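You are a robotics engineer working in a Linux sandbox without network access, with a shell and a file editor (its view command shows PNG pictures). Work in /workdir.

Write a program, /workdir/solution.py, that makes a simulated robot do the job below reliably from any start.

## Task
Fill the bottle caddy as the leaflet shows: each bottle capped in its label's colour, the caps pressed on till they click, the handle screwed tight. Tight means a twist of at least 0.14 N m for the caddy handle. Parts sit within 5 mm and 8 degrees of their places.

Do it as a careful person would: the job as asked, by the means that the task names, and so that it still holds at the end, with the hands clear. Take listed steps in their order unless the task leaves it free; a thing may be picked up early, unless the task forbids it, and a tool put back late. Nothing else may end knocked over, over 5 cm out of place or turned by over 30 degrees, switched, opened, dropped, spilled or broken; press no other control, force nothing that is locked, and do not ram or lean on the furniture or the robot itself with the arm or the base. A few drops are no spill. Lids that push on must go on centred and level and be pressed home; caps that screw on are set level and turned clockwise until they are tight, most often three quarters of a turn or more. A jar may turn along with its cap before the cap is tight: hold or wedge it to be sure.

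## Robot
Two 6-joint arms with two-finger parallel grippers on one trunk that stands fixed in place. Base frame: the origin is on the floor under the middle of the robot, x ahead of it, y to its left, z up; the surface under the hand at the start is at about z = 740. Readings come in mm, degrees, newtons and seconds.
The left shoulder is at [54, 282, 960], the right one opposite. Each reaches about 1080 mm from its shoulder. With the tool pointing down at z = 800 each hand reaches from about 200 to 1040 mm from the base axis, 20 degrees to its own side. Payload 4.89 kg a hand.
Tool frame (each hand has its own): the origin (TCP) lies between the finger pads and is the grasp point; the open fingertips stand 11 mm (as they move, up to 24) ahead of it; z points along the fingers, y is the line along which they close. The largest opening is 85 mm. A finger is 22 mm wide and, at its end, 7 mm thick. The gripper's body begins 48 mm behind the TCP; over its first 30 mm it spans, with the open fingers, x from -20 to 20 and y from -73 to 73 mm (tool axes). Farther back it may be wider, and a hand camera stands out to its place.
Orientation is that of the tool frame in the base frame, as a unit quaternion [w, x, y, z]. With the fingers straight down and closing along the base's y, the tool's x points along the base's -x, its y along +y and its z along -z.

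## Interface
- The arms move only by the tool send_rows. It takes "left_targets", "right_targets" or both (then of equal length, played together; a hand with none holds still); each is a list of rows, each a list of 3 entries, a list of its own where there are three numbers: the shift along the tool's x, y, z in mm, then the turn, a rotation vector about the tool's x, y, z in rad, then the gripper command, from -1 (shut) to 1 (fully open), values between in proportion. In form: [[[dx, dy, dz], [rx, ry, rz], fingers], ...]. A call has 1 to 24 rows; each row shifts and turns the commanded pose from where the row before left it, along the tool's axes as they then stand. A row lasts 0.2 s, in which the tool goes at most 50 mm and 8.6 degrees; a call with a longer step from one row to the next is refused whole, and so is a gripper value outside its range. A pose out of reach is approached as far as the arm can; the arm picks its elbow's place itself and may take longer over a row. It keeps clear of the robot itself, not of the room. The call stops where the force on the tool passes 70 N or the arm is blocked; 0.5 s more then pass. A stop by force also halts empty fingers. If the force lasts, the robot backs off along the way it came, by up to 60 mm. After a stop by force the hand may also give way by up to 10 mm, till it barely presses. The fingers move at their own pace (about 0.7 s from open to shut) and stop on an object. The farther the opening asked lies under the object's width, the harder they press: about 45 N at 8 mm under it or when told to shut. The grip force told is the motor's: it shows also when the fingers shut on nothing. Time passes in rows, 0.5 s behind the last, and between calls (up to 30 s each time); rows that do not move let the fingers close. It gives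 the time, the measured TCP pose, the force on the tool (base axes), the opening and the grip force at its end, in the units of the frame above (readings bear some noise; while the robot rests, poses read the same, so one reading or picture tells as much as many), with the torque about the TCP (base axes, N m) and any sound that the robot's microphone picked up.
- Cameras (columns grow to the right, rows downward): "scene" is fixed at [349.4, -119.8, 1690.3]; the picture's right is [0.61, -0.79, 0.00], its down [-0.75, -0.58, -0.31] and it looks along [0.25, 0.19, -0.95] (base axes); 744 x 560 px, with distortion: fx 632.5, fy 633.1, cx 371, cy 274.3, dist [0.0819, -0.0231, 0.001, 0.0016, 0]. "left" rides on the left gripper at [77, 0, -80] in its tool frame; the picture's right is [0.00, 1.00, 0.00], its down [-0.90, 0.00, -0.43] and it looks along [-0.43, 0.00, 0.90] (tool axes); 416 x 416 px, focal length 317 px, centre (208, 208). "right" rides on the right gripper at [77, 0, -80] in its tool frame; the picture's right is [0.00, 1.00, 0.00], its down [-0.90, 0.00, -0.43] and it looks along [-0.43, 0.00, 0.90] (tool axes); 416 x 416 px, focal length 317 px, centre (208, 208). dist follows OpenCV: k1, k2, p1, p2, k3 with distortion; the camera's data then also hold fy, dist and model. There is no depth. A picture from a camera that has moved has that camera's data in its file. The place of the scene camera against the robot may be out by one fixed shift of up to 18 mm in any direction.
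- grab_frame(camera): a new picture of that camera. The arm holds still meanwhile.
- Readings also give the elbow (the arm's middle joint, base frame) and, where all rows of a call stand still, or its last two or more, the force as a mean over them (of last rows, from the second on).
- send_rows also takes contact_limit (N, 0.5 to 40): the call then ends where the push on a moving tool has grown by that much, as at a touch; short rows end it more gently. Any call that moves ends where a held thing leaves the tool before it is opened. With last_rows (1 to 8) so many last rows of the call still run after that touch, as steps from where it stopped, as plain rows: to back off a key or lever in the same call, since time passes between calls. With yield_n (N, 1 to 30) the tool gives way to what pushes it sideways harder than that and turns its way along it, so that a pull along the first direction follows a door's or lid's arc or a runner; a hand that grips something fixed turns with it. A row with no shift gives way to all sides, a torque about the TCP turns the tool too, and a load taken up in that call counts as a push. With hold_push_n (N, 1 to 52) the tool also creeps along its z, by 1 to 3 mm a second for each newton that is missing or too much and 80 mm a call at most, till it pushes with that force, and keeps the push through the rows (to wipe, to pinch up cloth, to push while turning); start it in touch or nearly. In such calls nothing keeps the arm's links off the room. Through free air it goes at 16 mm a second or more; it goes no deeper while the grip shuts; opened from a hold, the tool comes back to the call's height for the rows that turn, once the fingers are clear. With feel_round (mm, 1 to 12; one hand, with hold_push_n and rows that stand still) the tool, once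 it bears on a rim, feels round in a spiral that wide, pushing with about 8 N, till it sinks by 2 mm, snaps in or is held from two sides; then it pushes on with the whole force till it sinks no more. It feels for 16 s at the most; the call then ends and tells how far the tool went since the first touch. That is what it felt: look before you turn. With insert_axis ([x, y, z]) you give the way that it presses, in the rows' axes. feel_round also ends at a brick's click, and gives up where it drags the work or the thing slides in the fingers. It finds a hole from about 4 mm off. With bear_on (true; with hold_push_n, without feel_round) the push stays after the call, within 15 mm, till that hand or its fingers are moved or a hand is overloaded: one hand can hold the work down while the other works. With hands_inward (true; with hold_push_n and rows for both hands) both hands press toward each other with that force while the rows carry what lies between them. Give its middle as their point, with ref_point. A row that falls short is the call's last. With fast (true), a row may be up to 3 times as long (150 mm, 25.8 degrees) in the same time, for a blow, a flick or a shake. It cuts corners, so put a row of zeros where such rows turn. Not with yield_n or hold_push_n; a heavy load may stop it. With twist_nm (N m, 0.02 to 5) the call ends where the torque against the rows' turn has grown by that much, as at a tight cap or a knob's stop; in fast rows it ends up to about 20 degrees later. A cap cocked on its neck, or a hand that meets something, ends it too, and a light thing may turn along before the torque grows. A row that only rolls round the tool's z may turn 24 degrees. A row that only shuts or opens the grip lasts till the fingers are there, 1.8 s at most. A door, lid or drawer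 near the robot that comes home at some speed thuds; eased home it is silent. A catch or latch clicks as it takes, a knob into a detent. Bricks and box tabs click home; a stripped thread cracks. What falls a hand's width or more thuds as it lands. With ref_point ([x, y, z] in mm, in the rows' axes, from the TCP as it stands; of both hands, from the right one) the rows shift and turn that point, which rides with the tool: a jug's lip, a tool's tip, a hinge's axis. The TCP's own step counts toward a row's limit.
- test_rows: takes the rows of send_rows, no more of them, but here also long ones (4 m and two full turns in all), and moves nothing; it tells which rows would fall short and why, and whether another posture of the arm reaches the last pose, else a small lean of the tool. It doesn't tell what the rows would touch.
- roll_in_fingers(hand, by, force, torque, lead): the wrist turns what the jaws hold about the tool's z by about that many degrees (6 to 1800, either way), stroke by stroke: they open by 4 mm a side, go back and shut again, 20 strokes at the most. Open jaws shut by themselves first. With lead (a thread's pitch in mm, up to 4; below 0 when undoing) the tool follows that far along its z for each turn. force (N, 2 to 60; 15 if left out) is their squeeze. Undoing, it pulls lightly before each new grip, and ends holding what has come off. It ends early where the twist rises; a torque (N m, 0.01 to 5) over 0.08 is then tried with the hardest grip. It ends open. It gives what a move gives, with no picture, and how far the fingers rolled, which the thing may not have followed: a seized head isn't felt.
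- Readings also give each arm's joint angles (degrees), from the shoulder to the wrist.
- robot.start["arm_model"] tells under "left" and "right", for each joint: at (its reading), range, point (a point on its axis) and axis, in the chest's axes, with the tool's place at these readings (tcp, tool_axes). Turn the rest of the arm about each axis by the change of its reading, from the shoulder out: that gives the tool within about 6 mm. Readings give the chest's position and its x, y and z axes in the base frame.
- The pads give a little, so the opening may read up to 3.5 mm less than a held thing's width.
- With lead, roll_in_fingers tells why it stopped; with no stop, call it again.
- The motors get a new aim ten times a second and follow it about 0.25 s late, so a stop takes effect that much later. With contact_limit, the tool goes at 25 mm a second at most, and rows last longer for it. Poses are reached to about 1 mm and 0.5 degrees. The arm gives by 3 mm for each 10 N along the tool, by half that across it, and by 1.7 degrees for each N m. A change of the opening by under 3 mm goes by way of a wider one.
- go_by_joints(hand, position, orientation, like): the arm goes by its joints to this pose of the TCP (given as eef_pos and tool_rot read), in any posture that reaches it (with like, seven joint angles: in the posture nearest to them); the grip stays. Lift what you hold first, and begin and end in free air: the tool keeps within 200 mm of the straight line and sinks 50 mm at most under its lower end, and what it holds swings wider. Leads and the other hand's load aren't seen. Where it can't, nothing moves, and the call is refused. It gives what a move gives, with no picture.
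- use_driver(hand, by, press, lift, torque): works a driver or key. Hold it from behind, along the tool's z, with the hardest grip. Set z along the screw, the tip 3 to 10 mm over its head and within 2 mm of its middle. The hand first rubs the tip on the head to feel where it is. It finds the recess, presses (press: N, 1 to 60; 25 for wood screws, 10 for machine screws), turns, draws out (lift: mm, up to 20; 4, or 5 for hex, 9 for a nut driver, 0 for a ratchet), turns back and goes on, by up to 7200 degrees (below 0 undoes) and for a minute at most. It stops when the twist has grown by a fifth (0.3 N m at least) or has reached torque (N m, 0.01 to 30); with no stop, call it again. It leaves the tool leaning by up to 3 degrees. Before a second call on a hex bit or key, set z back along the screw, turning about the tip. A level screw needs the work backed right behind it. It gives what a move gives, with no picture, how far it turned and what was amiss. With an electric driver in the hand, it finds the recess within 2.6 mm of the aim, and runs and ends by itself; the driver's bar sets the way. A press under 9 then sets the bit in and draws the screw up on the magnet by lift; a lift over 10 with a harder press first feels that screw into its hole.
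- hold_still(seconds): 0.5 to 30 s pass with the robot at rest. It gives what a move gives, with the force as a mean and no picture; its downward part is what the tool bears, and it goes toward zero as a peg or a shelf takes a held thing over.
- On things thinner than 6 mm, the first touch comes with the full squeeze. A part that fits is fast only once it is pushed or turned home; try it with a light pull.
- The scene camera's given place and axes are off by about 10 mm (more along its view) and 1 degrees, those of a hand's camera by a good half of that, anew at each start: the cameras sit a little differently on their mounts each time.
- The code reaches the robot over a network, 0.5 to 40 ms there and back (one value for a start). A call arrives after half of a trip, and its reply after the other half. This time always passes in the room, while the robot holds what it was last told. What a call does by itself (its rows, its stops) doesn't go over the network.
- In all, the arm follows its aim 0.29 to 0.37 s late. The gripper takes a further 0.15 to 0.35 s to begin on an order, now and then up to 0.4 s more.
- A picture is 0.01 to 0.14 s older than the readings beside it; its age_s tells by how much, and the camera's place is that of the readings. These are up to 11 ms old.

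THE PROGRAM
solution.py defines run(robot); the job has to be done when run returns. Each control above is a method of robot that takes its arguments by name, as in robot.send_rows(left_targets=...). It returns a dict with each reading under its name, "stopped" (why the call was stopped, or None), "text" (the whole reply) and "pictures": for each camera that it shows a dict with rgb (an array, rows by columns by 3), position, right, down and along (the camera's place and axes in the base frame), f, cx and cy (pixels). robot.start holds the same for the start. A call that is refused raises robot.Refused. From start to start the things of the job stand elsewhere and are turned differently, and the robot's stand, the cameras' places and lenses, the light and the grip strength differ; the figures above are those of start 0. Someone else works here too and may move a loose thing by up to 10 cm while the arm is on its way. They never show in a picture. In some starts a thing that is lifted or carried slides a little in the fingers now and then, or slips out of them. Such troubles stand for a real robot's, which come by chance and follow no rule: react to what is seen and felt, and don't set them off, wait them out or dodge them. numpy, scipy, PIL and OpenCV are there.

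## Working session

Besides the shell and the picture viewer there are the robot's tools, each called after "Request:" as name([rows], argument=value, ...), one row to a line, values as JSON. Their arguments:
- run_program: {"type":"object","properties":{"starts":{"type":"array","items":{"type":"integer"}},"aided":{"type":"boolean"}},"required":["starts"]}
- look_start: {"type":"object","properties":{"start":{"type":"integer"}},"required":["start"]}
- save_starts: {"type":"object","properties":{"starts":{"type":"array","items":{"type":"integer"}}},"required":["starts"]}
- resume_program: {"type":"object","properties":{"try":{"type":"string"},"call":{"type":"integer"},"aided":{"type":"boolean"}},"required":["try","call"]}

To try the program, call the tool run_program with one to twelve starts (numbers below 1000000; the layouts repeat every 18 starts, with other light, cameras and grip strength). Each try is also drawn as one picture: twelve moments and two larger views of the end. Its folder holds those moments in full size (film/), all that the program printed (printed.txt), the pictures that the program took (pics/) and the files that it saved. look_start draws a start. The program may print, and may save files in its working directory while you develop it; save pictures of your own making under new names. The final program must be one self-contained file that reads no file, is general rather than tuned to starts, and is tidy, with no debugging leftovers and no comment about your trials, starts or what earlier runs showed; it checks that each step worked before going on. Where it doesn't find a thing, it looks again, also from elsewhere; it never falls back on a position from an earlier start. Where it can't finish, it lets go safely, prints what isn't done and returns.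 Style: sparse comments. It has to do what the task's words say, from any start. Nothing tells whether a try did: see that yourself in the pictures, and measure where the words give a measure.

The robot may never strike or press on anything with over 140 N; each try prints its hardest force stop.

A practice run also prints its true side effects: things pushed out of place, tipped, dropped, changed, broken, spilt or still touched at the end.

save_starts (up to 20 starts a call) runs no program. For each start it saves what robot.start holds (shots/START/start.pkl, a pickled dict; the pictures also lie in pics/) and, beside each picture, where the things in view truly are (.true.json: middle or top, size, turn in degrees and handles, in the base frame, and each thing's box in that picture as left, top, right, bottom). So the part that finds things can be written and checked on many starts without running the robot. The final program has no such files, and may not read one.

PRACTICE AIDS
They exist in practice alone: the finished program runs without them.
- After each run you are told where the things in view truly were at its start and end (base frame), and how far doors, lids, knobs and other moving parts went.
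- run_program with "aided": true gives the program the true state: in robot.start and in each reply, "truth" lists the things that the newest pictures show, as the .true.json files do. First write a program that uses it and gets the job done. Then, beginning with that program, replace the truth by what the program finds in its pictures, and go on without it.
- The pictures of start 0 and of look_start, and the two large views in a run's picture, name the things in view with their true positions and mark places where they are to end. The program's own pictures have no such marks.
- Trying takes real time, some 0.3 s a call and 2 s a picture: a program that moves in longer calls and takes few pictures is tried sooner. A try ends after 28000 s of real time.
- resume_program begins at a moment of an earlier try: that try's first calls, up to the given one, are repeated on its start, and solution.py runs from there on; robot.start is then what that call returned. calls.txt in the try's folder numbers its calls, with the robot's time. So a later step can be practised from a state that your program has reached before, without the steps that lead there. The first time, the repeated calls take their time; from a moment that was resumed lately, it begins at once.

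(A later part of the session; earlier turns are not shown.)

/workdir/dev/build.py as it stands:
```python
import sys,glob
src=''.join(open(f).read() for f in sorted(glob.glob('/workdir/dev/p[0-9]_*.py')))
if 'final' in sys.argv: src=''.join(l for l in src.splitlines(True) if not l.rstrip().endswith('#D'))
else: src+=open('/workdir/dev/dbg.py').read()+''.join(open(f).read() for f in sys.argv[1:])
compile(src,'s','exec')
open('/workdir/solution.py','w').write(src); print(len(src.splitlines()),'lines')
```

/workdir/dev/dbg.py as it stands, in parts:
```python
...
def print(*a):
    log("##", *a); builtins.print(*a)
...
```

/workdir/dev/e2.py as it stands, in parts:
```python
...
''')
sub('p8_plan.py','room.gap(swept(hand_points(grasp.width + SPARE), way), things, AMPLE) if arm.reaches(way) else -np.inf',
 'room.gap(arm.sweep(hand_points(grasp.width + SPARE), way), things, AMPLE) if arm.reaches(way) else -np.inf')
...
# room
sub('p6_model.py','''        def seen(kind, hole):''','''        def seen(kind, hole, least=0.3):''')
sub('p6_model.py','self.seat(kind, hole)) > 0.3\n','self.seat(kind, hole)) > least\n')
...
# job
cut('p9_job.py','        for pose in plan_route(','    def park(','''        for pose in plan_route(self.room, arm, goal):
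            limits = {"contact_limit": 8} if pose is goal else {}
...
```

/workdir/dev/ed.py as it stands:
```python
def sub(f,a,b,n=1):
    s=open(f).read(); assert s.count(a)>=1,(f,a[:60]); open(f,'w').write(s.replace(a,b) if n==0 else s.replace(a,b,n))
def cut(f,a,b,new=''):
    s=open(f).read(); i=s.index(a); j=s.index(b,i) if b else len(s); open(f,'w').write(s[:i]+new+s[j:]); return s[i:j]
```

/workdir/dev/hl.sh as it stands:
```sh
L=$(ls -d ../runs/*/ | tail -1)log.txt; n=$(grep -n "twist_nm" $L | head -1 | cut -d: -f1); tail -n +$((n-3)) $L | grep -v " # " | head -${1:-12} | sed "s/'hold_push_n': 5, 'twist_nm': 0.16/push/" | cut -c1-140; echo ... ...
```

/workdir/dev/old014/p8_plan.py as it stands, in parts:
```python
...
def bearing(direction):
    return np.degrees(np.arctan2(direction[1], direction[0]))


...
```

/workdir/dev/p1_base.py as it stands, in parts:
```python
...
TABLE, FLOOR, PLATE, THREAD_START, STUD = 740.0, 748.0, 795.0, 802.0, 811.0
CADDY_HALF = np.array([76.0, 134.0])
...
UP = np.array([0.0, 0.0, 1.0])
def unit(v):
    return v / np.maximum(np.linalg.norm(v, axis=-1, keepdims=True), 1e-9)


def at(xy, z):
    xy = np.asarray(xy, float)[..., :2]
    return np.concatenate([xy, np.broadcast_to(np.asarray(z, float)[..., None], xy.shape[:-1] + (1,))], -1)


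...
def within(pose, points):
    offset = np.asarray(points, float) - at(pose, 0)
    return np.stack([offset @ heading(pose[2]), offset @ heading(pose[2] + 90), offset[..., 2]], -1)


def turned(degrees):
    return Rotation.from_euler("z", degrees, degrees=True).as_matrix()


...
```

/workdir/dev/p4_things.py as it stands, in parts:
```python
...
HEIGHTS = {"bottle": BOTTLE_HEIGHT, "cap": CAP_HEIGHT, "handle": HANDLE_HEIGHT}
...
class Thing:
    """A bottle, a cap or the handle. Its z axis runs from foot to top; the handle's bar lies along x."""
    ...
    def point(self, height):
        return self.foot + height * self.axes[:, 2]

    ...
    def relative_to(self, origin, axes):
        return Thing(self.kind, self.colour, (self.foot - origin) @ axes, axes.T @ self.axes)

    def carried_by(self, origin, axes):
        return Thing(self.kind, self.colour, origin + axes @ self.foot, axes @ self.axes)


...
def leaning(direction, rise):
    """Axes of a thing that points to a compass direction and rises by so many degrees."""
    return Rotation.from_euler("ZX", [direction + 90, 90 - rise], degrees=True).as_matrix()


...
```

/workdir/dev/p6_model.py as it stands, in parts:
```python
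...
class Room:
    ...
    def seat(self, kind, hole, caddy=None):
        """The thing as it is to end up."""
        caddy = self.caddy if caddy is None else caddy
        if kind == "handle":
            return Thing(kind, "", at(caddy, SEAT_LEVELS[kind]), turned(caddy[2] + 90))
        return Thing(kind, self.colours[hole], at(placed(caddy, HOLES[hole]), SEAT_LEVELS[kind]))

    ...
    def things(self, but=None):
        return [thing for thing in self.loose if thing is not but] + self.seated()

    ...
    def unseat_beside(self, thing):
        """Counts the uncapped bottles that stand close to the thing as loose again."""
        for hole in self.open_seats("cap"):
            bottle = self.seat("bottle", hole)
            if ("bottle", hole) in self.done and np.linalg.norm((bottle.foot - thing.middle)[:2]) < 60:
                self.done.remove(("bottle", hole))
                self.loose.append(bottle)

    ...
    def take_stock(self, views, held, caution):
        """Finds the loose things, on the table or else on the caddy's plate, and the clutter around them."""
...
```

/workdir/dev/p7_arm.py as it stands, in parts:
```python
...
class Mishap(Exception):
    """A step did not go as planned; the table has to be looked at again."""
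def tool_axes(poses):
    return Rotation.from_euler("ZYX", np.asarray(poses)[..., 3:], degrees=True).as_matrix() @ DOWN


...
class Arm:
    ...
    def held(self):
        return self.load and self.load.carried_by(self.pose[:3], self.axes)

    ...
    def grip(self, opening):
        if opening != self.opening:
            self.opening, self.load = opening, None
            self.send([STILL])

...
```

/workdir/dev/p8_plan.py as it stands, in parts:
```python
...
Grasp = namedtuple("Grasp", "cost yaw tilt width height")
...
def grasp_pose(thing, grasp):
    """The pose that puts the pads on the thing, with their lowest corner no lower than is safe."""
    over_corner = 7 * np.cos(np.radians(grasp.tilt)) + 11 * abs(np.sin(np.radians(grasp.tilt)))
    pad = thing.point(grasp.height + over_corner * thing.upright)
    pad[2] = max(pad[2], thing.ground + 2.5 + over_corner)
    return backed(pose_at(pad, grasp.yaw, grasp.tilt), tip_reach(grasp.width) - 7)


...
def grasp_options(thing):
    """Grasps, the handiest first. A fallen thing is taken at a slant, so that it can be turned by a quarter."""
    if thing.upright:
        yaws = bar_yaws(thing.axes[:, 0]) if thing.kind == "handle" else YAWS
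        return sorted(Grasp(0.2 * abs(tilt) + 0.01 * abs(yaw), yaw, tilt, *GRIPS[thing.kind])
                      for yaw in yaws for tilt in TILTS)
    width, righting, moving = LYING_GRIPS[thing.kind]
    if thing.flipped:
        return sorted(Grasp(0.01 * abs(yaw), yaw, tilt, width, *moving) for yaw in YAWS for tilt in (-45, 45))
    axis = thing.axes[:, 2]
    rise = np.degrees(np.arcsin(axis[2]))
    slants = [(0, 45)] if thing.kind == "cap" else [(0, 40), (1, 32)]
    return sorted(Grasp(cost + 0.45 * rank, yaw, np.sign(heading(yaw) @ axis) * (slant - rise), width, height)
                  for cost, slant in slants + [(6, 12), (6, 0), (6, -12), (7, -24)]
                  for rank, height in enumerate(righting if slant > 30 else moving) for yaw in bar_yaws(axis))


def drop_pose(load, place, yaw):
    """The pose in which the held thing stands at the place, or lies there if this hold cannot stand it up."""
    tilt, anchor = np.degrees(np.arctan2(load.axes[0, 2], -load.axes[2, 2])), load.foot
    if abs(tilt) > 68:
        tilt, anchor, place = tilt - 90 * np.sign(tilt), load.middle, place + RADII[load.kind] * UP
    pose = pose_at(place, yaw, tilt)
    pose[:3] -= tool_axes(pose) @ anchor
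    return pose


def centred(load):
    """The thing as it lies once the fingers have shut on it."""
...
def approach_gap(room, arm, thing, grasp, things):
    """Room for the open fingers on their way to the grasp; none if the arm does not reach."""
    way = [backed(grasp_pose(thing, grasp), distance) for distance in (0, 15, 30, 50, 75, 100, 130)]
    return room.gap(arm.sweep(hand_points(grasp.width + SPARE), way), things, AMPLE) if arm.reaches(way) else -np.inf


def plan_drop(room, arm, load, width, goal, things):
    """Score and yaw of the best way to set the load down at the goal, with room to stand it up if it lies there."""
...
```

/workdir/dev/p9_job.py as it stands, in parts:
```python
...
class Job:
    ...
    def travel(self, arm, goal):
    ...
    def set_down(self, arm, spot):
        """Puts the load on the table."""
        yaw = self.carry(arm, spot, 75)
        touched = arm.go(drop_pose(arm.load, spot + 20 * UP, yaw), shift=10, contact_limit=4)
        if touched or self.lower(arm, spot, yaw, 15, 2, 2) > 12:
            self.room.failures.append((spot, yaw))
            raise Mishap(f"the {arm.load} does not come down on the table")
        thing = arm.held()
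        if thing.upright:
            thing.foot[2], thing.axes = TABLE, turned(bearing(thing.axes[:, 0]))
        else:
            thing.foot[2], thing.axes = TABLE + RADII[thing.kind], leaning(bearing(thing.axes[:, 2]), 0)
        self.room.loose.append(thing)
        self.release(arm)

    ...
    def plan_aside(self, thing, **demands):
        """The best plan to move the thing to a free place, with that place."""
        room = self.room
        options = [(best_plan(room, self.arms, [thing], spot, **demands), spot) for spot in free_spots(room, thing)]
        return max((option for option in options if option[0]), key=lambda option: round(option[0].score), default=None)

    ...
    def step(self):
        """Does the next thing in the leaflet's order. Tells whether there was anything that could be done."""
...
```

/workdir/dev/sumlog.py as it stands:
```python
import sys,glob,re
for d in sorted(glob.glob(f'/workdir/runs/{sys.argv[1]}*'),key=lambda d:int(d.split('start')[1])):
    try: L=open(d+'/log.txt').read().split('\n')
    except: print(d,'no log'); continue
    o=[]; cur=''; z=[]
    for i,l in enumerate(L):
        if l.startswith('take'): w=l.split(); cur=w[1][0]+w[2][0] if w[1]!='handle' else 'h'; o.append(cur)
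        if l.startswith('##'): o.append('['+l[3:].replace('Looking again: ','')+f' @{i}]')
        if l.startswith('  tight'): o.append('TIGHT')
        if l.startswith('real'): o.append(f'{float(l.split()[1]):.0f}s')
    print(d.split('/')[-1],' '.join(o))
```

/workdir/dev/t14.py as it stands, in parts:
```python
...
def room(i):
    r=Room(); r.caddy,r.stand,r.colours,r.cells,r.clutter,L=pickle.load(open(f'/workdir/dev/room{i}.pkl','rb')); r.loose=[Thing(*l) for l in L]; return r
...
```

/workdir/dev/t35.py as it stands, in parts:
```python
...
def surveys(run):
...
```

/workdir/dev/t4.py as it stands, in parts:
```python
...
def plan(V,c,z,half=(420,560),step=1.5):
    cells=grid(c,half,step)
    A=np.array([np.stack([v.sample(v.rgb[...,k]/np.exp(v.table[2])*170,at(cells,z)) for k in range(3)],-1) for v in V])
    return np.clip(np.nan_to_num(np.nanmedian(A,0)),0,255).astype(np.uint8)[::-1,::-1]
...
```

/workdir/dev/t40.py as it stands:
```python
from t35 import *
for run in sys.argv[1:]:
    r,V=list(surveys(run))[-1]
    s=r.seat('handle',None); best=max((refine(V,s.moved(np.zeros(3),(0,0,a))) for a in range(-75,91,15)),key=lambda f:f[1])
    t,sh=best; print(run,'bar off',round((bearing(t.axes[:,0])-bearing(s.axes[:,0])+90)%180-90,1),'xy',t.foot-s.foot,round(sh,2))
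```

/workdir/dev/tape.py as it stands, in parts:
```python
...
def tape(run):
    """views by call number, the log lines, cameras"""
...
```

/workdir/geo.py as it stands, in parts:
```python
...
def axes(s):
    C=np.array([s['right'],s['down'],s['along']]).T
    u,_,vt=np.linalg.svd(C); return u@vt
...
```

Request:
resume_program(try="019_start120", call=468)

```text
start 120: the program ran to its end; ended at 885 s after 92 calls; force stops 0; side effects: none; picture: runs/024_start120/film.png
truly, at the start (base frame, mm): bottle caddy middle [710.0, 120.0, 775.0], turned -90.0 degrees; small vinegar bottle middle [611.0, 354.0, 801.0], turned 99.0 degrees; small vinegar bottle middle [770.0, -59.0, 801.0], turned 4.0 degrees; small soy sauce bottle middle [698.0, -88.0, 801.0], turned 68.0 degrees; small soy sauce bottle middle [803.0, 332.0, 801.0], turned 129.0 degrees; small fish sauce bottle middle [879.0, 408.0, 801.0], turned 46.0 degrees; small fish sauce bottle middle [428.0, -79.0, 801.0], turned -159.0 degrees; small cooking oil bottle middle [445.0, 307.0, 801.0], turned 21.0 degrees; small cooking oil bottle middle [833.0, -157.0, 801.0], turned -95.0 degrees; bottle cap middle [833.0, 102.0, 749.0], turned -50.0 degrees; bottle cap middle [506.0, 426.0, 749.0], turned 130.0 degrees; bottle cap middle [523.0, -60.0, 749.0], turned -152.0 degrees; bottle cap middle [542.0, 237.0, 749.0], turned -148.0 degrees; bottle cap middle [536.0, -136.0, 749.0], turned 176.0 degrees; bottle cap middle [548.0, 150.0, 749.0], turned -4.0 degrees; bottle cap middle [568.0, 5.0, 749.0], turned -71.0 degrees
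truly, at the end (base frame, mm): bottle caddy middle [710.0, 120.0, 775.0], turned -90.0 degrees; small vinegar bottle middle [747.0, 214.0, 809.0], turned 98.0 degrees; small vinegar bottle middle [671.0, 215.0, 809.0], turned 4.0 degrees; small soy sauce bottle middle [672.0, 152.0, 809.0], turned 68.0 degrees; small soy sauce bottle middle [747.0, 153.0, 809.0], turned 130.0 degrees; small fish sauce bottle middle [748.0, 87.0, 809.0], turned 46.0 degrees; small fish sauce bottle middle [671.0, 89.0, 809.0], turned -162.0 degrees; small cooking oil bottle middle [747.0, 25.0, 809.0], turned 21.0 degrees; small cooking oil bottle middle [671.0, 23.0, 809.0], turned -95.0 degrees; bottle cap middle [671.0, 215.0, 863.0], turned -93.0 degrees; bottle cap middle [747.0, 214.0, 863.0], turned -172.0 degrees; bottle cap middle [672.0, 152.0, 863.0], turned -152.0 degrees; bottle cap middle [747.0, 153.0, 863.0], turned -147.0 degrees; bottle cap middle [671.0, 88.0, 864.0], turned 170.0 degrees; bottle cap middle [748.0, 87.0, 863.0], turned -3.0 degrees; bottle cap middle [671.0, 23.0, 864.0], turned -64.0 degrees
splice [([404.7, -422.1, 1139.1], [400.1, -421.8, 1131.0])]
Looking again: the blue cap is no longer where it was.
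bar off 3.3
```

```bash
cd /workdir/dev; sh hl.sh 16
```

```text
    r 751.2 [707.6 121.9 961.7  90.3   0.2  -0.2] F [-0.5, 0.4, 0.2] T [0.02, -0.01, -0.03] w 16.8   
    r 753.9 [707.6 121.9 946.2  90.2   0.2  -0.2] F [-0.3, 0.1, -0.1] T [-0.03, 0.0, -0.01] w 16.8 {'contact_limit': 3} stopped in row 11 (r
    r 761.0 [710.3 119.3 937.2  90.2  -0.5  -0.2] F [-0.6, -0.5, 0.5] T [-0.01, -0.02, -0.02] w 16.8 {'hold_push_n': 5, 'feel_round': 3} sto
    r 763.5 [709.6 120.1 937.1  29.8  -0.1  -0.1] F [-6.2, -6.7, 4.5] T [0.03, -0.02, 0.03] w 16.8 {push}  
    r 765.9 [711.4 120.9 937.2 -29.8   0.4  -0.5] F [-8.9, -6.9, 3.7] T [-0.24, 0.19, 0.0] w 16.8 {push}  
    r 768.3 [710.9 120.7 936.7 -90.    0.1  -0.1] F [-9.0, 0.1, 5.0] T [-0.03, 0.26, -0.01] w 16.8 {push}  
    r 769.2 [710.6 120.7 936.6 -90.    0.1  -0.1] F [-7.9, 0.1, 3.3] T [-0.04, 0.22, 0.04] w 16.8   
    r 770.1 [710.6 120.6 936.6 -90.    0.2   0. ] F [-7.0, 3.3, 3.5] T [-0.07, 0.16, 0.0] w 16.8   
    r 770.9 [710.7 120.6 936.6 -90.    0.1  -0.1] F [-7.7, 3.8, 1.8] T [-0.04, 0.18, -0.01] w 16.8   
    r 771.8 [710.4 120.6 936.6 -90.    0.2   0. ] F [-4.9, 1.2, -1.1] T [0.01, 0.14, 0.0] w 16.8   
    r 772.7 [710.4 120.5 936.6 -90.    0.2   0. ] F [-3.9, 4.8, -2.5] T [0.03, 0.12, 0.03] w 16.8   
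    r 773.5 [711.1 120.6 936.8 -90.    0.1  -0.2] F [-4.0, 1.0, -3.3] T [0.0, 0.23, 0.02] w 16.8   
    r 776.3 [710.4 120.7 936.4 -90.    0.2   0. ] F [-0.9, -0.2, 0.3] T [-0.02, -0.03, 0.01] w 85.3   
    r 778.8 [714.5 118.7 939.3  90.2  -0.3  -0.3] F [0.5, 0.1, 0.2] T [-0.02, 0.04, 0.03] w 85.3   
    r 779.6 [709.8 119.8 929.7  90.   -0.2  -0.3] F [-0.7, 0.2, 0.4] T [0.0, 0.0, -0.01] w 85.3   
    r 781.3 [710.  119.7 929.7  90.    0.   -0.3] F [0.8, -0.6, 1.5] T [0.05, 0.03, 0.02] w 16.9   
... 24
    r 880.3 [710.2 120.1 928.2 -84.4   0.    0. ] F [0.8, -0.4, 0.0] T [-0.05, 0.01, 0.25] w 16.6   
    r 881.2 [710.1 120.1 928.2 -85.5  -0.    0.2] F [2.8, 0.0, -0.2] T [-0.02, 0.0, 0.27] w 16.6   
    r 882.1 [710.1 120.1 928.2 -86.8  -0.    0.2] F [3.3, 0.9, 1.0] T [-0.02, 0.04, 0.26] w 16.6   
```

```bash
cd /workdir/dev; cp p?_*.py old019/; cat > exp5.py <<'E'

import random
plain_fit_cap = Job.press_cap
COUNT, RNG = Counter(), random.Random()
def dropping(job, arm, hole):
    if not COUNT:
        RNG.seed(int(job.room.caddy[0] * 100)); COUNT["a"], COUNT["b"] = RNG.randint(1, 4), RNG.randint(6, 9)
    COUNT["a"] -= 1; COUNT["b"] -= 1
    if 0 in (COUNT["a"], COUNT["b"]):
        goal = job.room.seat("cap", hole).foot
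        yaw = plan_drop(job.room, arm, arm.load, arm.span, goal, job.room.things())[1]
        goal = goal + RNG.uniform(10, 70) * unit(at(arm.pose[:3] - goal, 0))
        job.travel(arm, drop_pose(arm.load, goal + 60 * UP, yaw))
        print("exp drop", arm.load, within(job.room.caddy, arm.held().foot))
        arm.grip(60)
        raise Mishap("exp")
    plain_fit_cap(job, arm, hole)
Job.press_cap = dropping
E
python3 build.py exp5.py
```

```text
1567 lines
```

Request:
run_program(starts=[145,146,152,153,155,157,159,161])

```text
start 145: the program ran to its end; ended at 1276 s after 827 calls; force stops 0; side effects: none; picture: runs/025_start145/film.png
truly, at the start (base frame, mm): bottle caddy middle [746.0, -24.0, 775.0], turned -90.0 degrees; small vinegar bottle middle [746.0, 192.0, 801.0], turned 150.0 degrees; small vinegar bottle middle [563.0, -339.0, 801.0], turned -64.0 degrees; small soy sauce bottle middle [857.0, -225.0, 801.0], turned -115.0 degrees; small soy sauce bottle middle [646.0, 231.0, 801.0], turned 52.0 degrees; small fish sauce bottle middle [472.0, 151.0, 801.0], turned -58.0 degrees; small fish sauce bottle middle [720.0, -236.0, 801.0], turned 150.0 degrees; small cooking oil bottle middle [517.0, -15.0, 801.0], turned 139.0 degrees; small cooking oil bottle middle [578.0, -157.0, 801.0], turned 96.0 degrees; bottle cap middle [584.0, -42.0, 749.0], turned 154.0 degrees; bottle cap middle [812.0, 285.0, 749.0], turned 89.0 degrees; bottle cap middle [876.0, 46.0, 749.0], turned 34.0 degrees; bottle cap middle [632.0, -27.0, 749.0], turned -93.0 degrees; bottle cap middle [749.0, -303.0, 749.0], turned -84.0 degrees; bottle cap middle [814.0, 165.0, 749.0], turned 48.0 degrees; bottle cap middle [566.0, 65.0,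 749.0], turned 76.0 degrees
truly, at the end (base frame, mm): bottle caddy middle [746.0, -24.0, 775.0], turned -90.0 degrees; small vinegar bottle middle [783.0, 71.0, 809.0], turned 153.0 degrees; small vinegar bottle middle [709.0, 71.0, 809.0], turned -65.0 degrees; small soy sauce bottle middle [785.0, 7.0, 809.0], turned -114.0 degrees; small soy sauce bottle middle [707.0, 10.0, 809.0], turned 46.0 degrees; small fish sauce bottle middle [710.0, -54.0, 809.0], turned -58.0 degrees; small fish sauce bottle middle [786.0, -57.0, 809.0], turned 150.0 degrees; small cooking oil bottle middle [709.0, -119.0, 809.0], turned 138.0 degrees; small cooking oil bottle middle [784.0, -120.0, 809.0], turned 97.0 degrees; bottle cap middle [709.0, 71.0, 863.0], turned 154.0 degrees; bottle cap middle [783.0, 71.0, 863.0], turned 164.0 degrees; bottle cap middle [707.0, 10.0, 863.0], turned -130.0 degrees; bottle cap middle [785.0, 7.0, 863.0], turned -93.0 degrees; bottle cap middle [710.0, -54.0, 863.0], turned -128.0 degrees; bottle cap middle [786.0, -57.0, 863.0], turned 108.0 degrees; bottle cap middle [709.0, -119.0, 863.0], turned 83.0 degrees
exp drop red cap [ 22.3  25.8 912.6]
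Looking again: exp.
exp drop yellow cap [-74.5 -44.8 911.4]
Looking again: exp.
The caddy is filled, capped and has its handle.

start 146: the program ran to its end; ended at 780 s after 525 calls; force stops 0; side effects: none; picture: runs/025_start146/film.png
truly, at the start (base frame, mm): bottle caddy middle [613.0, 131.0, 775.0], turned -89.0 degrees; small vinegar bottle middle [486.0, 34.0, 801.0], turned 136.0 degrees; small vinegar bottle middle [808.0, -133.0, 801.0], turned 71.0 degrees; small soy sauce bottle middle [667.0, -89.0, 801.0], turned 83.0 degrees; small soy sauce bottle middle [469.0, 313.0, 801.0], turned -89.0 degrees; small fish sauce bottle middle [499.0, 412.0, 801.0], turned 64.0 degrees; small fish sauce bottle middle [351.0, -100.0, 801.0], turned 48.0 degrees; small cooking oil bottle middle [695.0, 365.0, 801.0], turned 90.0 degrees; small cooking oil bottle middle [463.0, -47.0, 801.0], turned -16.0 degrees; bottle cap middle [483.0, 209.0, 749.0], turned -60.0 degrees; bottle cap middle [602.0, 316.0, 749.0], turned 129.0 degrees; bottle cap middle [728.0, 94.0, 749.0], turned 32.0 degrees; bottle cap middle [609.0, -74.0, 749.0], turned -169.0 degrees; bottle cap middle [384.0, -22.0, 749.0], turned -25.0 degrees; bottle cap middle [766.0, 422.0, 749.0], turned 170.0 degrees; bottle cap middle [387.0, 106.0, 749.0], turned -108.0 degrees
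truly, at the end (base frame, mm): bottle caddy middle [613.0, 131.0, 775.0], turned -89.0 degrees; small vinegar bottle middle [650.0, 228.0, 809.0], turned 136.0 degrees; small vinegar bottle middle [574.0, 226.0, 809.0], turned 147.0 degrees; small soy sauce bottle middle [574.0, 162.0, 809.0], turned 83.0 degrees; small soy sauce bottle middle [650.0, 162.0, 809.0], turned -89.0 degrees; small fish sauce bottle middle [651.0, 100.0, 809.0], turned 80.0 degrees; small fish sauce bottle middle [576.0, 97.0, 809.0], turned 48.0 degrees; small cooking oil bottle middle [652.0, 34.0, 809.0], turned 90.0 degrees; small cooking oil bottle middle [576.0, 34.0, 809.0], turned -16.0 degrees; bottle cap middle [650.0, 228.0, 863.0], turned -61.0 degrees; bottle cap middle [574.0, 226.0, 863.0], turned -157.0 degrees; bottle cap middle [650.0, 162.0, 863.0], turned 33.0 degrees; bottle cap middle [574.0, 162.0, 863.0], turned 176.0 degrees; bottle cap middle [651.0, 100.0, 863.0], turned -25.0 degrees; bottle cap middle [519.0, 41.0, 749.0], turned -63.0 degrees; bottle cap middle [652.0, 34.0, 863.0], turned 106.0 degrees
Looking again: the blue bottle slipped out of the fingers.
exp drop blue cap [ 49.1   0.1 916.1]
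Looking again: exp.
exp drop yellow cap [-87.8 -78.1 912.6]
Looking again: exp.
Stopped: the blue cap cannot be reached.
Not done: blue cap, yellow cap, handle.

start 152: the program ran to its end; ended at 1269 s after 797 calls; force stops 0; side effects: none; picture: runs/025_start152/film.png
truly, at the start (base frame, mm): bottle caddy middle [726.0, 16.0, 775.0], turned -88.0 degrees; small vinegar bottle middle [518.0, -2.0, 801.0], turned -12.0 degrees; small vinegar bottle middle [742.0, -255.0, 801.0], turned -49.0 degrees; small soy sauce bottle middle [647.0, -165.0, 801.0], turned -94.0 degrees; small soy sauce bottle middle [452.0, 76.0, 801.0], turned 91.0 degrees; small fish sauce bottle middle [597.0, 309.0, 801.0], turned -2.0 degrees; small fish sauce bottle middle [814.0, -164.0, 801.0], turned -102.0 degrees; small cooking oil bottle middle [739.0, 280.0, 801.0], turned 120.0 degrees; small cooking oil bottle middle [815.0, -242.0, 801.0], turned 3.0 degrees; bottle cap middle [579.0, 6.0, 749.0], turned -68.0 degrees; bottle cap middle [804.0, 190.0, 749.0], turned 154.0 degrees; bottle cap middle [550.0, 87.0, 749.0], turned 114.0 degrees; bottle cap middle [578.0, -65.0, 749.0], turned 133.0 degrees; bottle cap middle [935.0, -289.0, 749.0], turned 43.0 degrees; bottle cap middle [532.0, 145.0, 749.0], turned 136.0 degrees; bottle cap middle [689.0, 211.0, 749.0], turned -29.0 degrees
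truly, at the end (base frame, mm): bottle caddy middle [726.0, 16.0, 775.0], turned -88.0 degrees; small vinegar bottle middle [761.0, 114.0, 809.0], turned -13.0 degrees; small vinegar bottle middle [685.0, 111.0, 809.0], turned -48.0 degrees; small soy sauce bottle middle [763.0, 50.0, 809.0], turned -94.0 degrees; small soy sauce bottle middle [687.0, 49.0, 809.0], turned 91.0 degrees; small fish sauce bottle middle [763.0, -15.0, 809.0], turned -2.0 degrees; small fish sauce bottle middle [690.0, -17.0, 809.0], turned -102.0 degrees; small cooking oil bottle middle [690.0, -81.0, 809.0], turned 121.0 degrees; small cooking oil bottle middle [766.0, -79.0, 809.0], turned 4.0 degrees; bottle cap middle [761.0, 114.0, 863.0], turned -68.0 degrees; bottle cap middle [685.0, 111.0, 863.0], turned -116.0 degrees; bottle cap middle [763.0, 50.0, 863.0], turned 109.0 degrees; bottle cap middle [687.0, 49.0, 863.0], turned 164.0 degrees; bottle cap middle [763.0, -15.0, 863.0], turned 43.0 degrees; bottle cap middle [690.0, -17.0, 863.0], turned 137.0 degrees; bottle cap middle [690.0, -81.0, 863.0], turned -3.0 degrees
exp drop green cap [-19.3  65.1 914.6]
Looking again: exp.
Looking again: the red cap is no longer where it was.
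exp drop yellow cap [-37.7 -83.1 913.7]
Looking again: exp.
The caddy is filled, capped and has its handle.

start 153: the program ran to its end; ended at 450 s after 289 calls; force stops 0; side effects: none; picture: runs/025_start153/film.png
truly, at the start (base frame, mm): bottle caddy middle [619.0, 109.0, 775.0], turned -91.0 degrees; small vinegar bottle middle [466.0, 130.0, 801.0], turned 127.0 degrees; small vinegar bottle middle [383.0, -132.0, 801.0], turned 152.0 degrees; small soy sauce bottle middle [687.0, -159.0, 801.0], turned -16.0 degrees; small soy sauce bottle middle [520.0, 366.0, 801.0], turned 150.0 degrees; small fish sauce bottle middle [359.0, 340.0, 801.0], turned 76.0 degrees; small fish sauce bottle middle [448.0, -8.0, 801.0], turned 103.0 degrees; small cooking oil bottle middle [793.0, 368.0, 801.0], turned -73.0 degrees; small cooking oil bottle middle [641.0, -89.0, 801.0], turned 177.0 degrees; bottle cap middle [671.0, 295.0, 749.0], turned -13.0 degrees; bottle cap middle [594.0, 326.0, 749.0], turned 30.0 degrees; bottle cap middle [462.0, 212.0, 749.0], turned -23.0 degrees; bottle cap middle [858.0, -200.0, 749.0], turned 45.0 degrees; bottle cap middle [379.0, -199.0, 749.0], turned -48.0 degrees; bottle cap middle [467.0, 49.0, 749.0], turned -88.0 degrees; bottle cap middle [341.0, 119.0, 749.0], turned 22.0 degrees
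truly, at the end (base frame, mm): bottle caddy middle [619.0, 109.0, 775.0], turned -91.0 degrees; small vinegar bottle middle [660.0, 203.0, 809.0], turned 128.0 degrees; small vinegar bottle middle [583.0, 206.0, 809.0], turned 152.0 degrees; small soy sauce bottle middle [581.0, 141.0, 809.0], turned -15.0 degrees; small soy sauce bottle middle [658.0, 139.0, 809.0], turned 150.0 degrees; small fish sauce bottle middle [657.0, 77.0, 809.0], turned 76.0 degrees; small fish sauce bottle middle [582.0, 78.0, 809.0], turned 104.0 degrees; small cooking oil bottle middle [657.0, 13.0, 809.0], turned -88.0 degrees; small cooking oil bottle middle [579.0, 12.0, 809.0], turned 177.0 degrees; bottle cap middle [671.0, 295.0, 749.0], turned -13.0 degrees; bottle cap middle [660.0, 203.0, 863.0], turned 31.0 degrees; bottle cap middle [617.0, 190.0, 804.0], turned -73.0 degrees; bottle cap middle [858.0, -200.0, 749.0], turned 45.0 degrees; bottle cap middle [379.0, -199.0, 749.0], turned -48.0 degrees; bottle cap middle [467.0, 49.0, 749.0], turned -88.0 degrees; bottle cap middle [341.0, 119.0, 749.0], turned 22.0 degrees
exp drop red cap [-24.3  53.6 915. ]
Looking again: exp.
Stopped: the red cap cannot be reached.
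Not done: green bottle, red cap, blue cap, yellow cap, green cap, red cap, blue cap, yellow cap, handle.

start 155: the program ran to its end; ended at 1357 s after 895 calls; force stops 0; side effects: none; picture: runs/025_start155/film.png
truly, at the start (base frame, mm): bottle caddy middle [639.0, -21.0, 775.0], turned -96.0 degrees; small vinegar bottle middle [512.0, 286.0, 801.0], turned -18.0 degrees; small vinegar bottle middle [466.0, -172.0, 801.0], turned -41.0 degrees; small soy sauce bottle middle [630.0, -221.0, 801.0], turned -169.0 degrees; small soy sauce bottle middle [349.0, 63.0, 801.0], turned 165.0 degrees; small fish sauce bottle middle [346.0, 267.0, 801.0], turned -46.0 degrees; small fish sauce bottle middle [394.0, -172.0, 801.0], turned -15.0 degrees; small cooking oil bottle middle [497.0, 121.0, 801.0], turned 90.0 degrees; small cooking oil bottle middle [739.0, -314.0, 801.0], turned -105.0 degrees; bottle cap middle [415.0, 126.0, 749.0], turned 70.0 degrees; bottle cap middle [736.0, 166.0, 749.0], turned 153.0 degrees; bottle cap middle [639.0, 171.0, 749.0], turned -148.0 degrees; bottle cap middle [295.0, -197.0, 749.0], turned -101.0 degrees; bottle cap middle [350.0, -52.0, 749.0], turned 70.0 degrees; bottle cap middle [681.0, 256.0, 749.0], turned -132.0 degrees; bottle cap middle [416.0, -53.0, 749.0], turned 29.0 degrees
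truly, at the end (base frame, mm): bottle caddy middle [639.0, -21.0, 775.0], turned -96.0 degrees; small vinegar bottle middle [687.0, 68.0, 809.0], turned -17.0 degrees; small vinegar bottle middle [612.0, 79.0, 809.0], turned -40.0 degrees; small soy sauce bottle middle [680.0, 5.0, 809.0], turned -170.0 degrees; small soy sauce bottle middle [603.0, 16.0, 809.0], turned 165.0 degrees; small fish sauce bottle middle [674.0, -57.0, 809.0], turned -46.0 degrees; small fish sauce bottle middle [596.0, -49.0, 809.0], turned -16.0 degrees; small cooking oil bottle middle [589.0, -114.0, 809.0], turned 90.0 degrees; small cooking oil bottle middle [665.0, -122.0, 809.0], turned -105.0 degrees; bottle cap middle [612.0, 79.0, 863.0], turned 70.0 degrees; bottle cap middle [687.0, 68.0, 863.0], turned 168.0 degrees; bottle cap middle [603.0, 16.0, 863.0], turned -88.0 degrees; bottle cap middle [680.0, 5.0, 863.0], turned -141.0 degrees; bottle cap middle [596.0, -49.0, 863.0], turned 70.0 degrees; bottle cap middle [674.0, -57.0, 863.0], turned -132.0 degrees; bottle cap middle [665.0, -122.0, 863.0], turned 31.0 degrees
exp drop red cap [-16.5  -3.2 914.5]
Looking again: exp.
Looking again: the red bottle slipped out of the fingers.
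Looking again: the red cap is no longer where it was.
exp drop yellow cap [-63.5 -73.7 914.9]
Looking again: exp.
The caddy is filled, capped and has its handle.

start 157: the program ran to its end; ended at 1397 s after 879 calls; force stops 0; side effects: none; picture: runs/025_start157/film.png
truly, at the start (base frame, mm): bottle caddy middle [713.0, -21.0, 775.0], turned -88.0 degrees; small vinegar bottle middle [805.0, 155.0, 801.0], turned 2.0 degrees; small vinegar bottle middle [629.0, -210.0, 801.0], turned 94.0 degrees; small soy sauce bottle middle [698.0, -286.0, 801.0], turned -166.0 degrees; small soy sauce bottle middle [709.0, 183.0, 801.0], turned -40.0 degrees; small fish sauce bottle middle [513.0, 18.0, 801.0], turned 13.0 degrees; small fish sauce bottle middle [444.0, -224.0, 801.0], turned 138.0 degrees; small cooking oil bottle middle [842.0, 244.0, 801.0], turned -91.0 degrees; small cooking oil bottle middle [818.0, -290.0, 801.0], turned -139.0 degrees; bottle cap middle [412.0, -64.0, 749.0], turned -49.0 degrees; bottle cap middle [531.0, 112.0, 749.0], turned -13.0 degrees; bottle cap middle [607.0, 180.0, 749.0], turned 130.0 degrees; bottle cap middle [581.0, -119.0, 749.0], turned 87.0 degrees; bottle cap middle [839.0, -152.0, 749.0], turned 69.0 degrees; bottle cap middle [621.0, 250.0, 749.0], turned 44.0 degrees; bottle cap middle [482.0, -137.0, 749.0], turned -142.0 degrees
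truly, at the end (base frame, mm): bottle caddy middle [713.0, -21.0, 775.0], turned -88.0 degrees; small vinegar bottle middle [746.0, 75.0, 809.0], turned 2.0 degrees; small vinegar bottle middle [671.0, 73.0, 809.0], turned 95.0 degrees; small soy sauce bottle middle [749.0, 12.0, 809.0], turned -166.0 degrees; small soy sauce bottle middle [674.0, 8.0, 809.0], turned -41.0 degrees; small fish sauce bottle middle [676.0, -54.0, 809.0], turned 13.0 degrees; small fish sauce bottle middle [753.0, -50.0, 809.0], turned 138.0 degrees; small cooking oil bottle middle [679.0, -118.0, 809.0], turned -91.0 degrees; small cooking oil bottle middle [755.0, -116.0, 809.0], turned -138.0 degrees; bottle cap middle [671.0, 73.0, 863.0], turned -49.0 degrees; bottle cap middle [746.0, 75.0, 863.0], turned -13.0 degrees; bottle cap middle [674.0, 8.0, 863.0], turned -34.0 degrees; bottle cap middle [749.0, 12.0, 863.0], turned 115.0 degrees; bottle cap middle [676.0, -54.0, 863.0], turned 69.0 degrees; bottle cap middle [753.0, -50.0, 863.0], turned 44.0 degrees; bottle cap middle [679.0, -118.0, 863.0], turned 132.0 degrees
exp drop red cap [ 28.5  44.5 912. ]
Looking again: exp.
exp drop yellow cap [-70.6 -97.9 914.2]
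Looking again: exp.
Looking again: the red bottle is not in its hole.
The caddy is filled, capped and has its handle.

start 159: the program ran to its end; ended at 579 s after 370 calls; force stops 0; side effects: none; picture: runs/025_start159/film.png
truly, at the start (base frame, mm): bottle caddy middle [646.0, -28.0, 775.0], turned -90.0 degrees; small vinegar bottle middle [731.0, 245.0, 801.0], turned -118.0 degrees; small vinegar bottle middle [738.0, -286.0, 801.0], turned -149.0 degrees; small soy sauce bottle middle [336.0, -117.0, 801.0], turned 43.0 degrees; small soy sauce bottle middle [409.0, 191.0, 801.0], turned 171.0 degrees; small fish sauce bottle middle [477.0, 133.0, 801.0], turned 66.0 degrees; small fish sauce bottle middle [570.0, -222.0, 801.0], turned 46.0 degrees; small cooking oil bottle middle [445.0, -127.0, 801.0], turned 80.0 degrees; small cooking oil bottle middle [409.0, -260.0, 801.0], turned -52.0 degrees; bottle cap middle [566.0, 150.0, 749.0], turned 94.0 degrees; bottle cap middle [515.0, 216.0, 749.0], turned 133.0 degrees; bottle cap middle [317.0, 69.0, 749.0], turned -138.0 degrees; bottle cap middle [649.0, -317.0, 749.0], turned -54.0 degrees; bottle cap middle [500.0, -63.0, 749.0], turned 24.0 degrees; bottle cap middle [404.0, 103.0, 749.0], turned -24.0 degrees; bottle cap middle [463.0, 35.0, 749.0], turned 5.0 degrees
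truly, at the end (base frame, mm): bottle caddy middle [646.0, -28.0, 775.0], turned -90.0 degrees; small vinegar bottle middle [685.0, 66.0, 809.0], turned -118.0 degrees; small vinegar bottle middle [608.0, 66.0, 809.0], turned -149.0 degrees; small soy sauce bottle middle [607.0, 2.0, 809.0], turned 43.0 degrees; small soy sauce bottle middle [684.0, 3.0, 809.0], turned 171.0 degrees; small fish sauce bottle middle [607.0, -61.0, 809.0], turned 66.0 degrees; small fish sauce bottle middle [683.0, -60.0, 809.0], turned 46.0 degrees; small cooking oil bottle middle [607.0, -125.0, 809.0], turned 81.0 degrees; small cooking oil bottle middle [682.0, -125.0, 809.0], turned -52.0 degrees; bottle cap middle [566.0, 150.0, 749.0], turned 94.0 degrees; bottle cap middle [685.0, 66.0, 863.0], turned 133.0 degrees; bottle cap middle [317.0, 69.0, 749.0], turned -138.0 degrees; bottle cap middle [684.0, 3.0, 863.0], turned -114.0 degrees; bottle cap middle [683.0, -60.0, 863.0], turned 24.0 degrees; bottle cap middle [404.0, 103.0, 749.0], turned -24.0 degrees; bottle cap middle [463.0, 35.0, 749.0], turned 5.0 degrees
exp drop yellow cap [ 37.9 -33.9 914.8]
Looking again: exp.
Not done: blue bottle, blue cap, yellow cap, green cap, red cap, blue cap, yellow cap, handle.

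start 161: the program ran to its end; ended at 1191 s after 787 calls; force stops 0; side effects: none; picture: runs/025_start161/film.png
truly, at the start (base frame, mm): bottle caddy middle [598.0, -78.0, 775.0], turned -88.0 degrees; small vinegar bottle middle [331.0, 24.0, 801.0], turned -136.0 degrees; small vinegar bottle middle [376.0, -355.0, 801.0], turned 14.0 degrees; small soy sauce bottle middle [686.0, -331.0, 801.0], turned 71.0 degrees; small soy sauce bottle middle [634.0, 225.0, 801.0], turned 137.0 degrees; small fish sauce bottle middle [712.0, 134.0, 801.0], turned 1.0 degrees; small fish sauce bottle middle [671.0, -257.0, 801.0], turned -74.0 degrees; small cooking oil bottle middle [505.0, 130.0, 801.0], turned 170.0 degrees; small cooking oil bottle middle [588.0, -279.0, 801.0], turned 34.0 degrees; bottle cap middle [425.0, -268.0, 749.0], turned -58.0 degrees; bottle cap middle [410.0, -41.0, 749.0], turned -98.0 degrees; bottle cap middle [476.0, 73.0, 749.0], turned -174.0 degrees; bottle cap middle [477.0, -149.0, 749.0], turned 4.0 degrees; bottle cap middle [737.0, -228.0, 749.0], turned 110.0 degrees; bottle cap middle [501.0, 215.0, 749.0], turned 172.0 degrees; bottle cap middle [333.0, -51.0, 749.0], turned -37.0 degrees
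truly, at the end (base frame, mm): bottle caddy middle [598.0, -78.0, 775.0], turned -88.0 degrees; small vinegar bottle middle [556.0, 15.0, 809.0], turned -137.0 degrees; small vinegar bottle middle [632.0, 19.0, 809.0], turned 14.0 degrees; small soy sauce bottle middle [560.0, -48.0, 809.0], turned 71.0 degrees; small soy sauce bottle middle [634.0, -46.0, 809.0], turned 136.0 degrees; small fish sauce bottle middle [561.0, -113.0, 809.0], turned 1.0 degrees; small fish sauce bottle middle [636.0, -110.0, 809.0], turned -73.0 degrees; small cooking oil bottle middle [562.0, -175.0, 809.0], turned 170.0 degrees; small cooking oil bottle middle [640.0, -171.0, 809.0], turned 34.0 degrees; bottle cap middle [556.0, 15.0, 863.0], turned 35.0 degrees; bottle cap middle [632.0, 19.0, 863.0], turned -53.0 degrees; bottle cap middle [560.0, -48.0, 863.0], turned -174.0 degrees; bottle cap middle [634.0, -46.0, 863.0], turned -11.0 degrees; bottle cap middle [561.0, -113.0, 863.0], turned 71.0 degrees; bottle cap middle [636.0, -110.0, 863.0], turned 172.0 degrees; bottle cap middle [640.0, -171.0, 863.0], turned -37.0 degrees
exp drop green cap [ 22.   78.7 915.3]
Looking again: exp.
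exp drop blue cap [-76.7  22.8 913.8]
Looking again: exp.
The caddy is filled, capped and has its handle.
```

```bash
cd /workdir/dev; cat > t41.py <<'E'
from t35 import *
import types
def state(run,n):
    r,V=list(surveys(run))[n]; r.take_stock(V,[],0.08 if len(V)<26 else 0)
    T=pickle.load(open(f'/workdir/runs/{run}/tape.pkl','rb')); st={k:v for k,v in T[0][2].items() if k!='pictures'}
    t=lambda x:(x.kind,x.colour,x.foot,x.axes)
    pickle.dump(({**r.__dict__,'loose':[t(x) for x in r.loose]},st),open(f'o1/s_{run}.pkl','wb'))
def load(run):
    d,st=pickle.load(open(f'o1/s_{run}.pkl','rb')); j=Job(types.SimpleNamespace(start=st)); j.room.__dict__.update(d); j.room.loose=[Thing(*x) for x in d['loose']]
    for a in j.arms: a.pose=a.rest.copy(); a.axes=tool_axes(a.pose)
    def take(plan): print('   take',plan.thing,plan.thing.foot,plan.arm.name,grasp_pose(plan.thing,plan.grasp),round(plan.score,1),plan.grasp.height); return False
    j.take=take; return j
if __name__=='__main__':
  for run in ('025_start146','025_start153'):
    state(run,-1); j=load(run); r=j.room
    for t in r.loose:
        if t.kind=='cap' and (abs(within(r.caddy,t.middle)[:2])<CADDY_HALF+40).all():
            print(run,t,within(r.caddy,t.foot),t.axes[:,2])
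            G=sorted(((round(float(approach_gap(r,a,t,g,r.things(t))),1),a.name,g.yaw,round(g.tilt)) for a in j.arms for g in grasp_options(t)),reverse=True); print(G[:4])
E
python3 t41.py; grep "^take\|^##" ../runs/025_start153/log.txt | tail -5 | cut -c1-110;  grep "^take\|^##" ../runs/025_start146/log.txt | tail -12 | cut -c1-110
```

```text
025_start146 blue cap [ 96.07 -39.32 740.  ] [0. 0. 1.]
[(-6.9, 'right', 0, -8), (-6.9, 'left', 0, -8), (-7.6, 'right', 30, 0), (-7.6, 'right', 15, 0)]
025_start146 yellow cap [-92.26 -87.85 758.  ] [-0. -0. -1.]
[(4.2, 'right', 0, -45), (4.2, 'left', 0, -45), (-2.6, 'right', 15, -45), (-2.6, 'left', 15, -45)]
025_start153 yellow cap [-87.63 172.   740.  ] [0. 0. 1.]
[(12.0, 'right', 90, 0), (12.0, 'right', -30, -8), (12.0, 'right', -30, -15), (12.0, 'right', -30, -22)]
025_start153 red cap [ -3.67  81.53 813.  ] [-0. -0. -1.]
[(-9.8, 'right', -15, -45), (-9.8, 'right', -30, -45), (-9.8, 'left', -15, -45), (-9.8, 'left', -30, -45)]
take red cap [462.5 211.5 740. ] left [462.5 211.5 769.2   0.    0.    0. ] 10.9
## exp drop red cap [-24.3  53.6 915. ]
## Looking again: exp.
## Stopped: the red cap cannot be reached.
## Not done: green bottle, red cap, blue cap, yellow cap, green cap, red cap, blue cap, yellow cap, handle.
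take blue cap [765.3 421.7 740. ] left [765.3 421.7 769.2 -15.    0.    0. ] 10.8
## exp drop blue cap [ 49.1   0.1 916.1]
## Looking again: exp.
take blue cap [383.1 -22.  740. ] left [383.1 -22.  769.2   0.    0.    0. ] 10.9
take yellow cap [462.4 133.1 740. ] left [462.4 133.1 769.2   0.    0.    0. ] 10.9
take green cap [601.3 316.1 740. ] left [601.3 316.1 769.2 -75.    0.    0. ] 10.2
take red cap [608.6 -74.5 740. ] left [610.8 -74.  770.5  15.    8.    0. ] 10.0
take yellow cap [385.3 105.6 740. ] left [385.3 105.6 769.2   0.    0.    0. ] 10.9
## exp drop yellow cap [-87.8 -78.1 912.6]
## Looking again: exp.
## Stopped: the blue cap cannot be reached.
## Not done: blue cap, yellow cap, handle.
```

```bash
cd /workdir/dev; python3 - <<'E'
from ed import *
sub('p8_plan.py','''        return sorted(Grasp(0.01 * abs(yaw), yaw, tilt, width, *moving) for yaw in YAWS for tilt in (-45, 45))
''','''        return sorted(Grasp(cost + 0.01 * abs(yaw), yaw, tilt, width, *moving)
                      for yaw in YAWS for cost, tilt in ((0, -45), (0, 45), (6, 0), (7, -15), (7, 15)))
''')
sub('p8_plan.py','''    """The pose in which the held thing stands at the place, or lies there if this hold cannot stand it up."""
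    tilt, anchor = np.degrees(np.arctan2(load.axes[0, 2], -load.axes[2, 2])), load.foot
    if abs(tilt) > 68:
''','''    """The pose in which the held thing rests at the place, as nearly upright as this hold allows."""
    tilt, anchor = np.degrees(np.arctan2(load.axes[0, 2], -load.axes[2, 2])), load.foot
    if abs(tilt) > 158:
        tilt, anchor = tilt - 180 * np.sign(tilt), load.point(HEIGHTS[load.kind])
    elif abs(tilt) > 68:
''')
sub('p9_job.py','''            thing.foot[2], thing.axes = TABLE, turned(bearing(thing.axes[:, 0]))
        else:
''','''            thing.foot[2], thing.axes = TABLE, turned(bearing(thing.axes[:, 0]))
        elif thing.flipped:
            thing.foot[2], thing.axes = TABLE + HEIGHTS[thing.kind], leaning(0, -90)
        else:
''')
E
cat > t42.py <<'E'
from t41 import *
j=load('025_start153'); r=j.room; t=[t for t in r.loose if t.flipped][0]
print(sorted(((round(float(approach_gap(r,a,t,g,r.things(t))),1),a.name,g.yaw,round(g.tilt)) for a in j.arms for g in grasp_options(t)),reverse=True)[:4])
t0=time.time(); j.step(); print(time.time()-t0,len(r.done))
p,spot=j.plan_aside(t,least=-4); pose=grasp_pose(t,p.grasp); ld=centred(t.relative_to(pose[:3],tool_axes(pose))); d=drop_pose(ld,spot,0); th=ld.carried_by(d[:3],tool_axes(d)); print(pose,spot,d,th.foot,th.axes[:,2],leaning(0,-90)[:,2])
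E
python3 t42.py; for s in 145 152 155 157 161; do python3 sumlog.py 025_start$s | cut -c1-330; grep -c feel_round ../runs/025_start$s/log.txt; done; python3 t40.py 025_start145 025_start152 025_start155 025_start157 025_start161
```

```text
[(-4.9, 'right', 0, 0), (-4.9, 'left', 0, 0), (-6.6, 'left', 0, 15), (-7.8, 'right', -45, -15)]
025_start145 rc yc gb rb bb yb gb rb bb yb gc rc [exp drop red cap [ 22.3  25.8 912.6] @432] [exp. @434] rc rb rb rb rb rc bc yc gc bc yc [exp drop yellow cap [-74.5 -44.8 911.4] @822] [exp. @824] yc yc rc rc h [The caddy is filled, capped and has its handle. @1172] 1621s
0
025_start152 gb rb bb yb gb rb bb yb gc [exp drop green cap [-19.3  65.1 914.6] @418] [exp. @421] rb gb gc gb rb gc rc [the red cap is no longer where it was. @655] rc bc yc gc rc bc yc [exp drop yellow cap [-37.7 -83.1 913.7] @905] [exp. @907] yc yc yc h [The caddy is filled, capped and has its handle. @1202] 1661s
0
025_start155 gc gb rb bb yb gb rb bb yb gc rc [exp drop red cap [-16.5  -3.2 914.5] @402] [exp. @404] bb rb rc rb [the red bottle slipped out of the fingers. @578] rb bb rc [the red cap is no longer where it was. @716] rc bc yc gc rc bc yc [exp drop yellow cap [-63.5 -73.7 914.9] @982] [exp. @985] yb yc yb yc h [The caddy is fil
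0
025_start157 bc gb rb bb yb gb rb bb yb gc rc [exp drop red cap [ 28.5  44.5 912. ] @396] [exp. @398] gb rb rc rc rb rb gb rb bc yc gc bc yc [exp drop yellow cap [-70.6 -97.9 914.2] @794] [exp. @796] rc [the red bottle is not in its hole. @882] rc rc rc rc yc yc h [The caddy is filled, capped and has its handle. @1266] 1830s
1
025_start161 bb bc gb rb bb yb gb rb bb yb gc [exp drop green cap [ 22.   78.7 915.3] @382] [exp. @384] gb rb gc rb rb gb rb gc rc bc yc rc bc [exp drop blue cap [-76.7  22.8 913.8] @800] [exp. @802] bc yc gc gc h [The caddy is filled, capped and has its handle. @1132] 1606s
0
025_start145 bar off 3.0 xy [0.31 0.1  0.  ] 0.83
025_start152 bar off 1.4 xy [ 0.3  -0.05  0.  ] 0.83
025_start155 bar off 0.1 xy [0.2  0.03 0.  ] 0.8
025_start157 bar off 3.0 xy [ 0.25 -0.    0.  ] 0.84
025_start161 bar off 3.8 xy [0.36 0.22 0.  ] 0.86Traceback (most recent call last):
  File "/workdir/dev/t42.py", line 4, in <module>
    t0=time.time(); j.step(); print(time.time()-t0,len(r.done))
                    ~~~~~~^^
  File "all", line 1458, in step
  File "all", line 1339, in set_aside
h.Stuck: the red cap cannot be reached
```

```bash
cd /workdir/dev; python3 - <<'E'
from ed import *
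sub('p6_model.py','thing.middle)[:2]) < 60:','thing.middle)[:2]) < 70:')
E
cat > t42.py <<'E'
from t41 import *
j=load('025_start153'); r=j.room; t=[t for t in r.loose if t.flipped][0]
def take(plan):
    print('   take',plan.thing,plan.thing.foot,plan.arm.name,grasp_pose(plan.thing,plan.grasp),round(plan.score,1)); r.loose.remove(plan.thing); j.last=plan; return True
def set_down(arm,spot):
    p=j.last; pose=grasp_pose(p.thing,p.grasp); ld=centred(p.thing.relative_to(pose[:3],tool_axes(pose))); d=drop_pose(ld,spot,0); th=ld.carried_by(d[:3],tool_axes(d)); print('     down',d,th.foot,th.axes[:,2]); r.loose.append(th)
j.take=take; j.set_down=set_down; j.fit=lambda plan,hole:(print('   fit',plan.thing),r.loose.remove(plan.thing),r.done.add((plan.thing.kind,hole)))
for k in range(16):
    t0=time.time(); j.step(); print('  ',round(time.time()-t0,1),end='')
E
python3 t42.py
```

```text
   take red bottle [582.78 141.69 748.  ] left [582.78 141.69 879.65   0.     0.     0.  ] 12.0
     down [359.38  -1.06 871.65   0.     0.     0.  ] [359.38  -1.06 740.  ] [0. 0. 1.]
   6.7   take green bottle [584.12 205.67 748.  ] left [584.12 205.67 879.65   0.     0.     0.  ] 12.0
     down [449.38 158.94 871.65   0.     0.     0.  ] [449.38 158.94 740.  ] [0. 0. 1.]
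   4.6   take red cap [618.14 190.49 813.  ] left [607.08 193.45 821.68 -15.   -45.     0.  ] 3.4
     down [367.06 278.94 765.45   0.    45.     0.  ] [358.38 278.94 754.  ] [-1.  0.  0.]
   7.3   take red bottle [658.76 140.1  748.  ] left [658.76 140.1  879.65   0.     0.     0.  ] 12.0
     down [449.38 -51.06 871.65   0.     0.     0.  ] [449.38 -51.06 740.  ] [0. 0. 1.]
   0.1   fit red bottle
   0.0   fit green bottle
   0.0   fit red bottle
   0.0   fit red cap
   0.7   fit blue cap
   0.6   fit yellow cap
   0.6   fit green cap
   0.4   fit blue cap
   0.3   fit yellow cap
   0.3   take red cap [358.38 278.94 754.  ] left [349.38 278.94 770.19   0.     0.     0.  ] 6.0
     down [349.38 228.94 770.19   0.     0.     0.  ] [358.38 228.94 754.  ] [-1.  0.  0.]
   0.5   take red cap [358.38 228.94 754.  ] left [346.01 228.94 769.84   0.   -12.     0.  ] 6.0
     down [346.01 218.94 769.84   0.   -12.     0.  ] [358.38 218.94 754.  ] [-1.  0.  0.]
   0.5   take red cap [358.38 218.94 754.  ] left [346.01 218.94 769.84   0.   -12.     0.  ] 6.0
     down [346.01 208.94 769.84   0.   -12.     0.  ] [358.38 208.94 754.  ] [-1.  0.  0.]
   0.7
```

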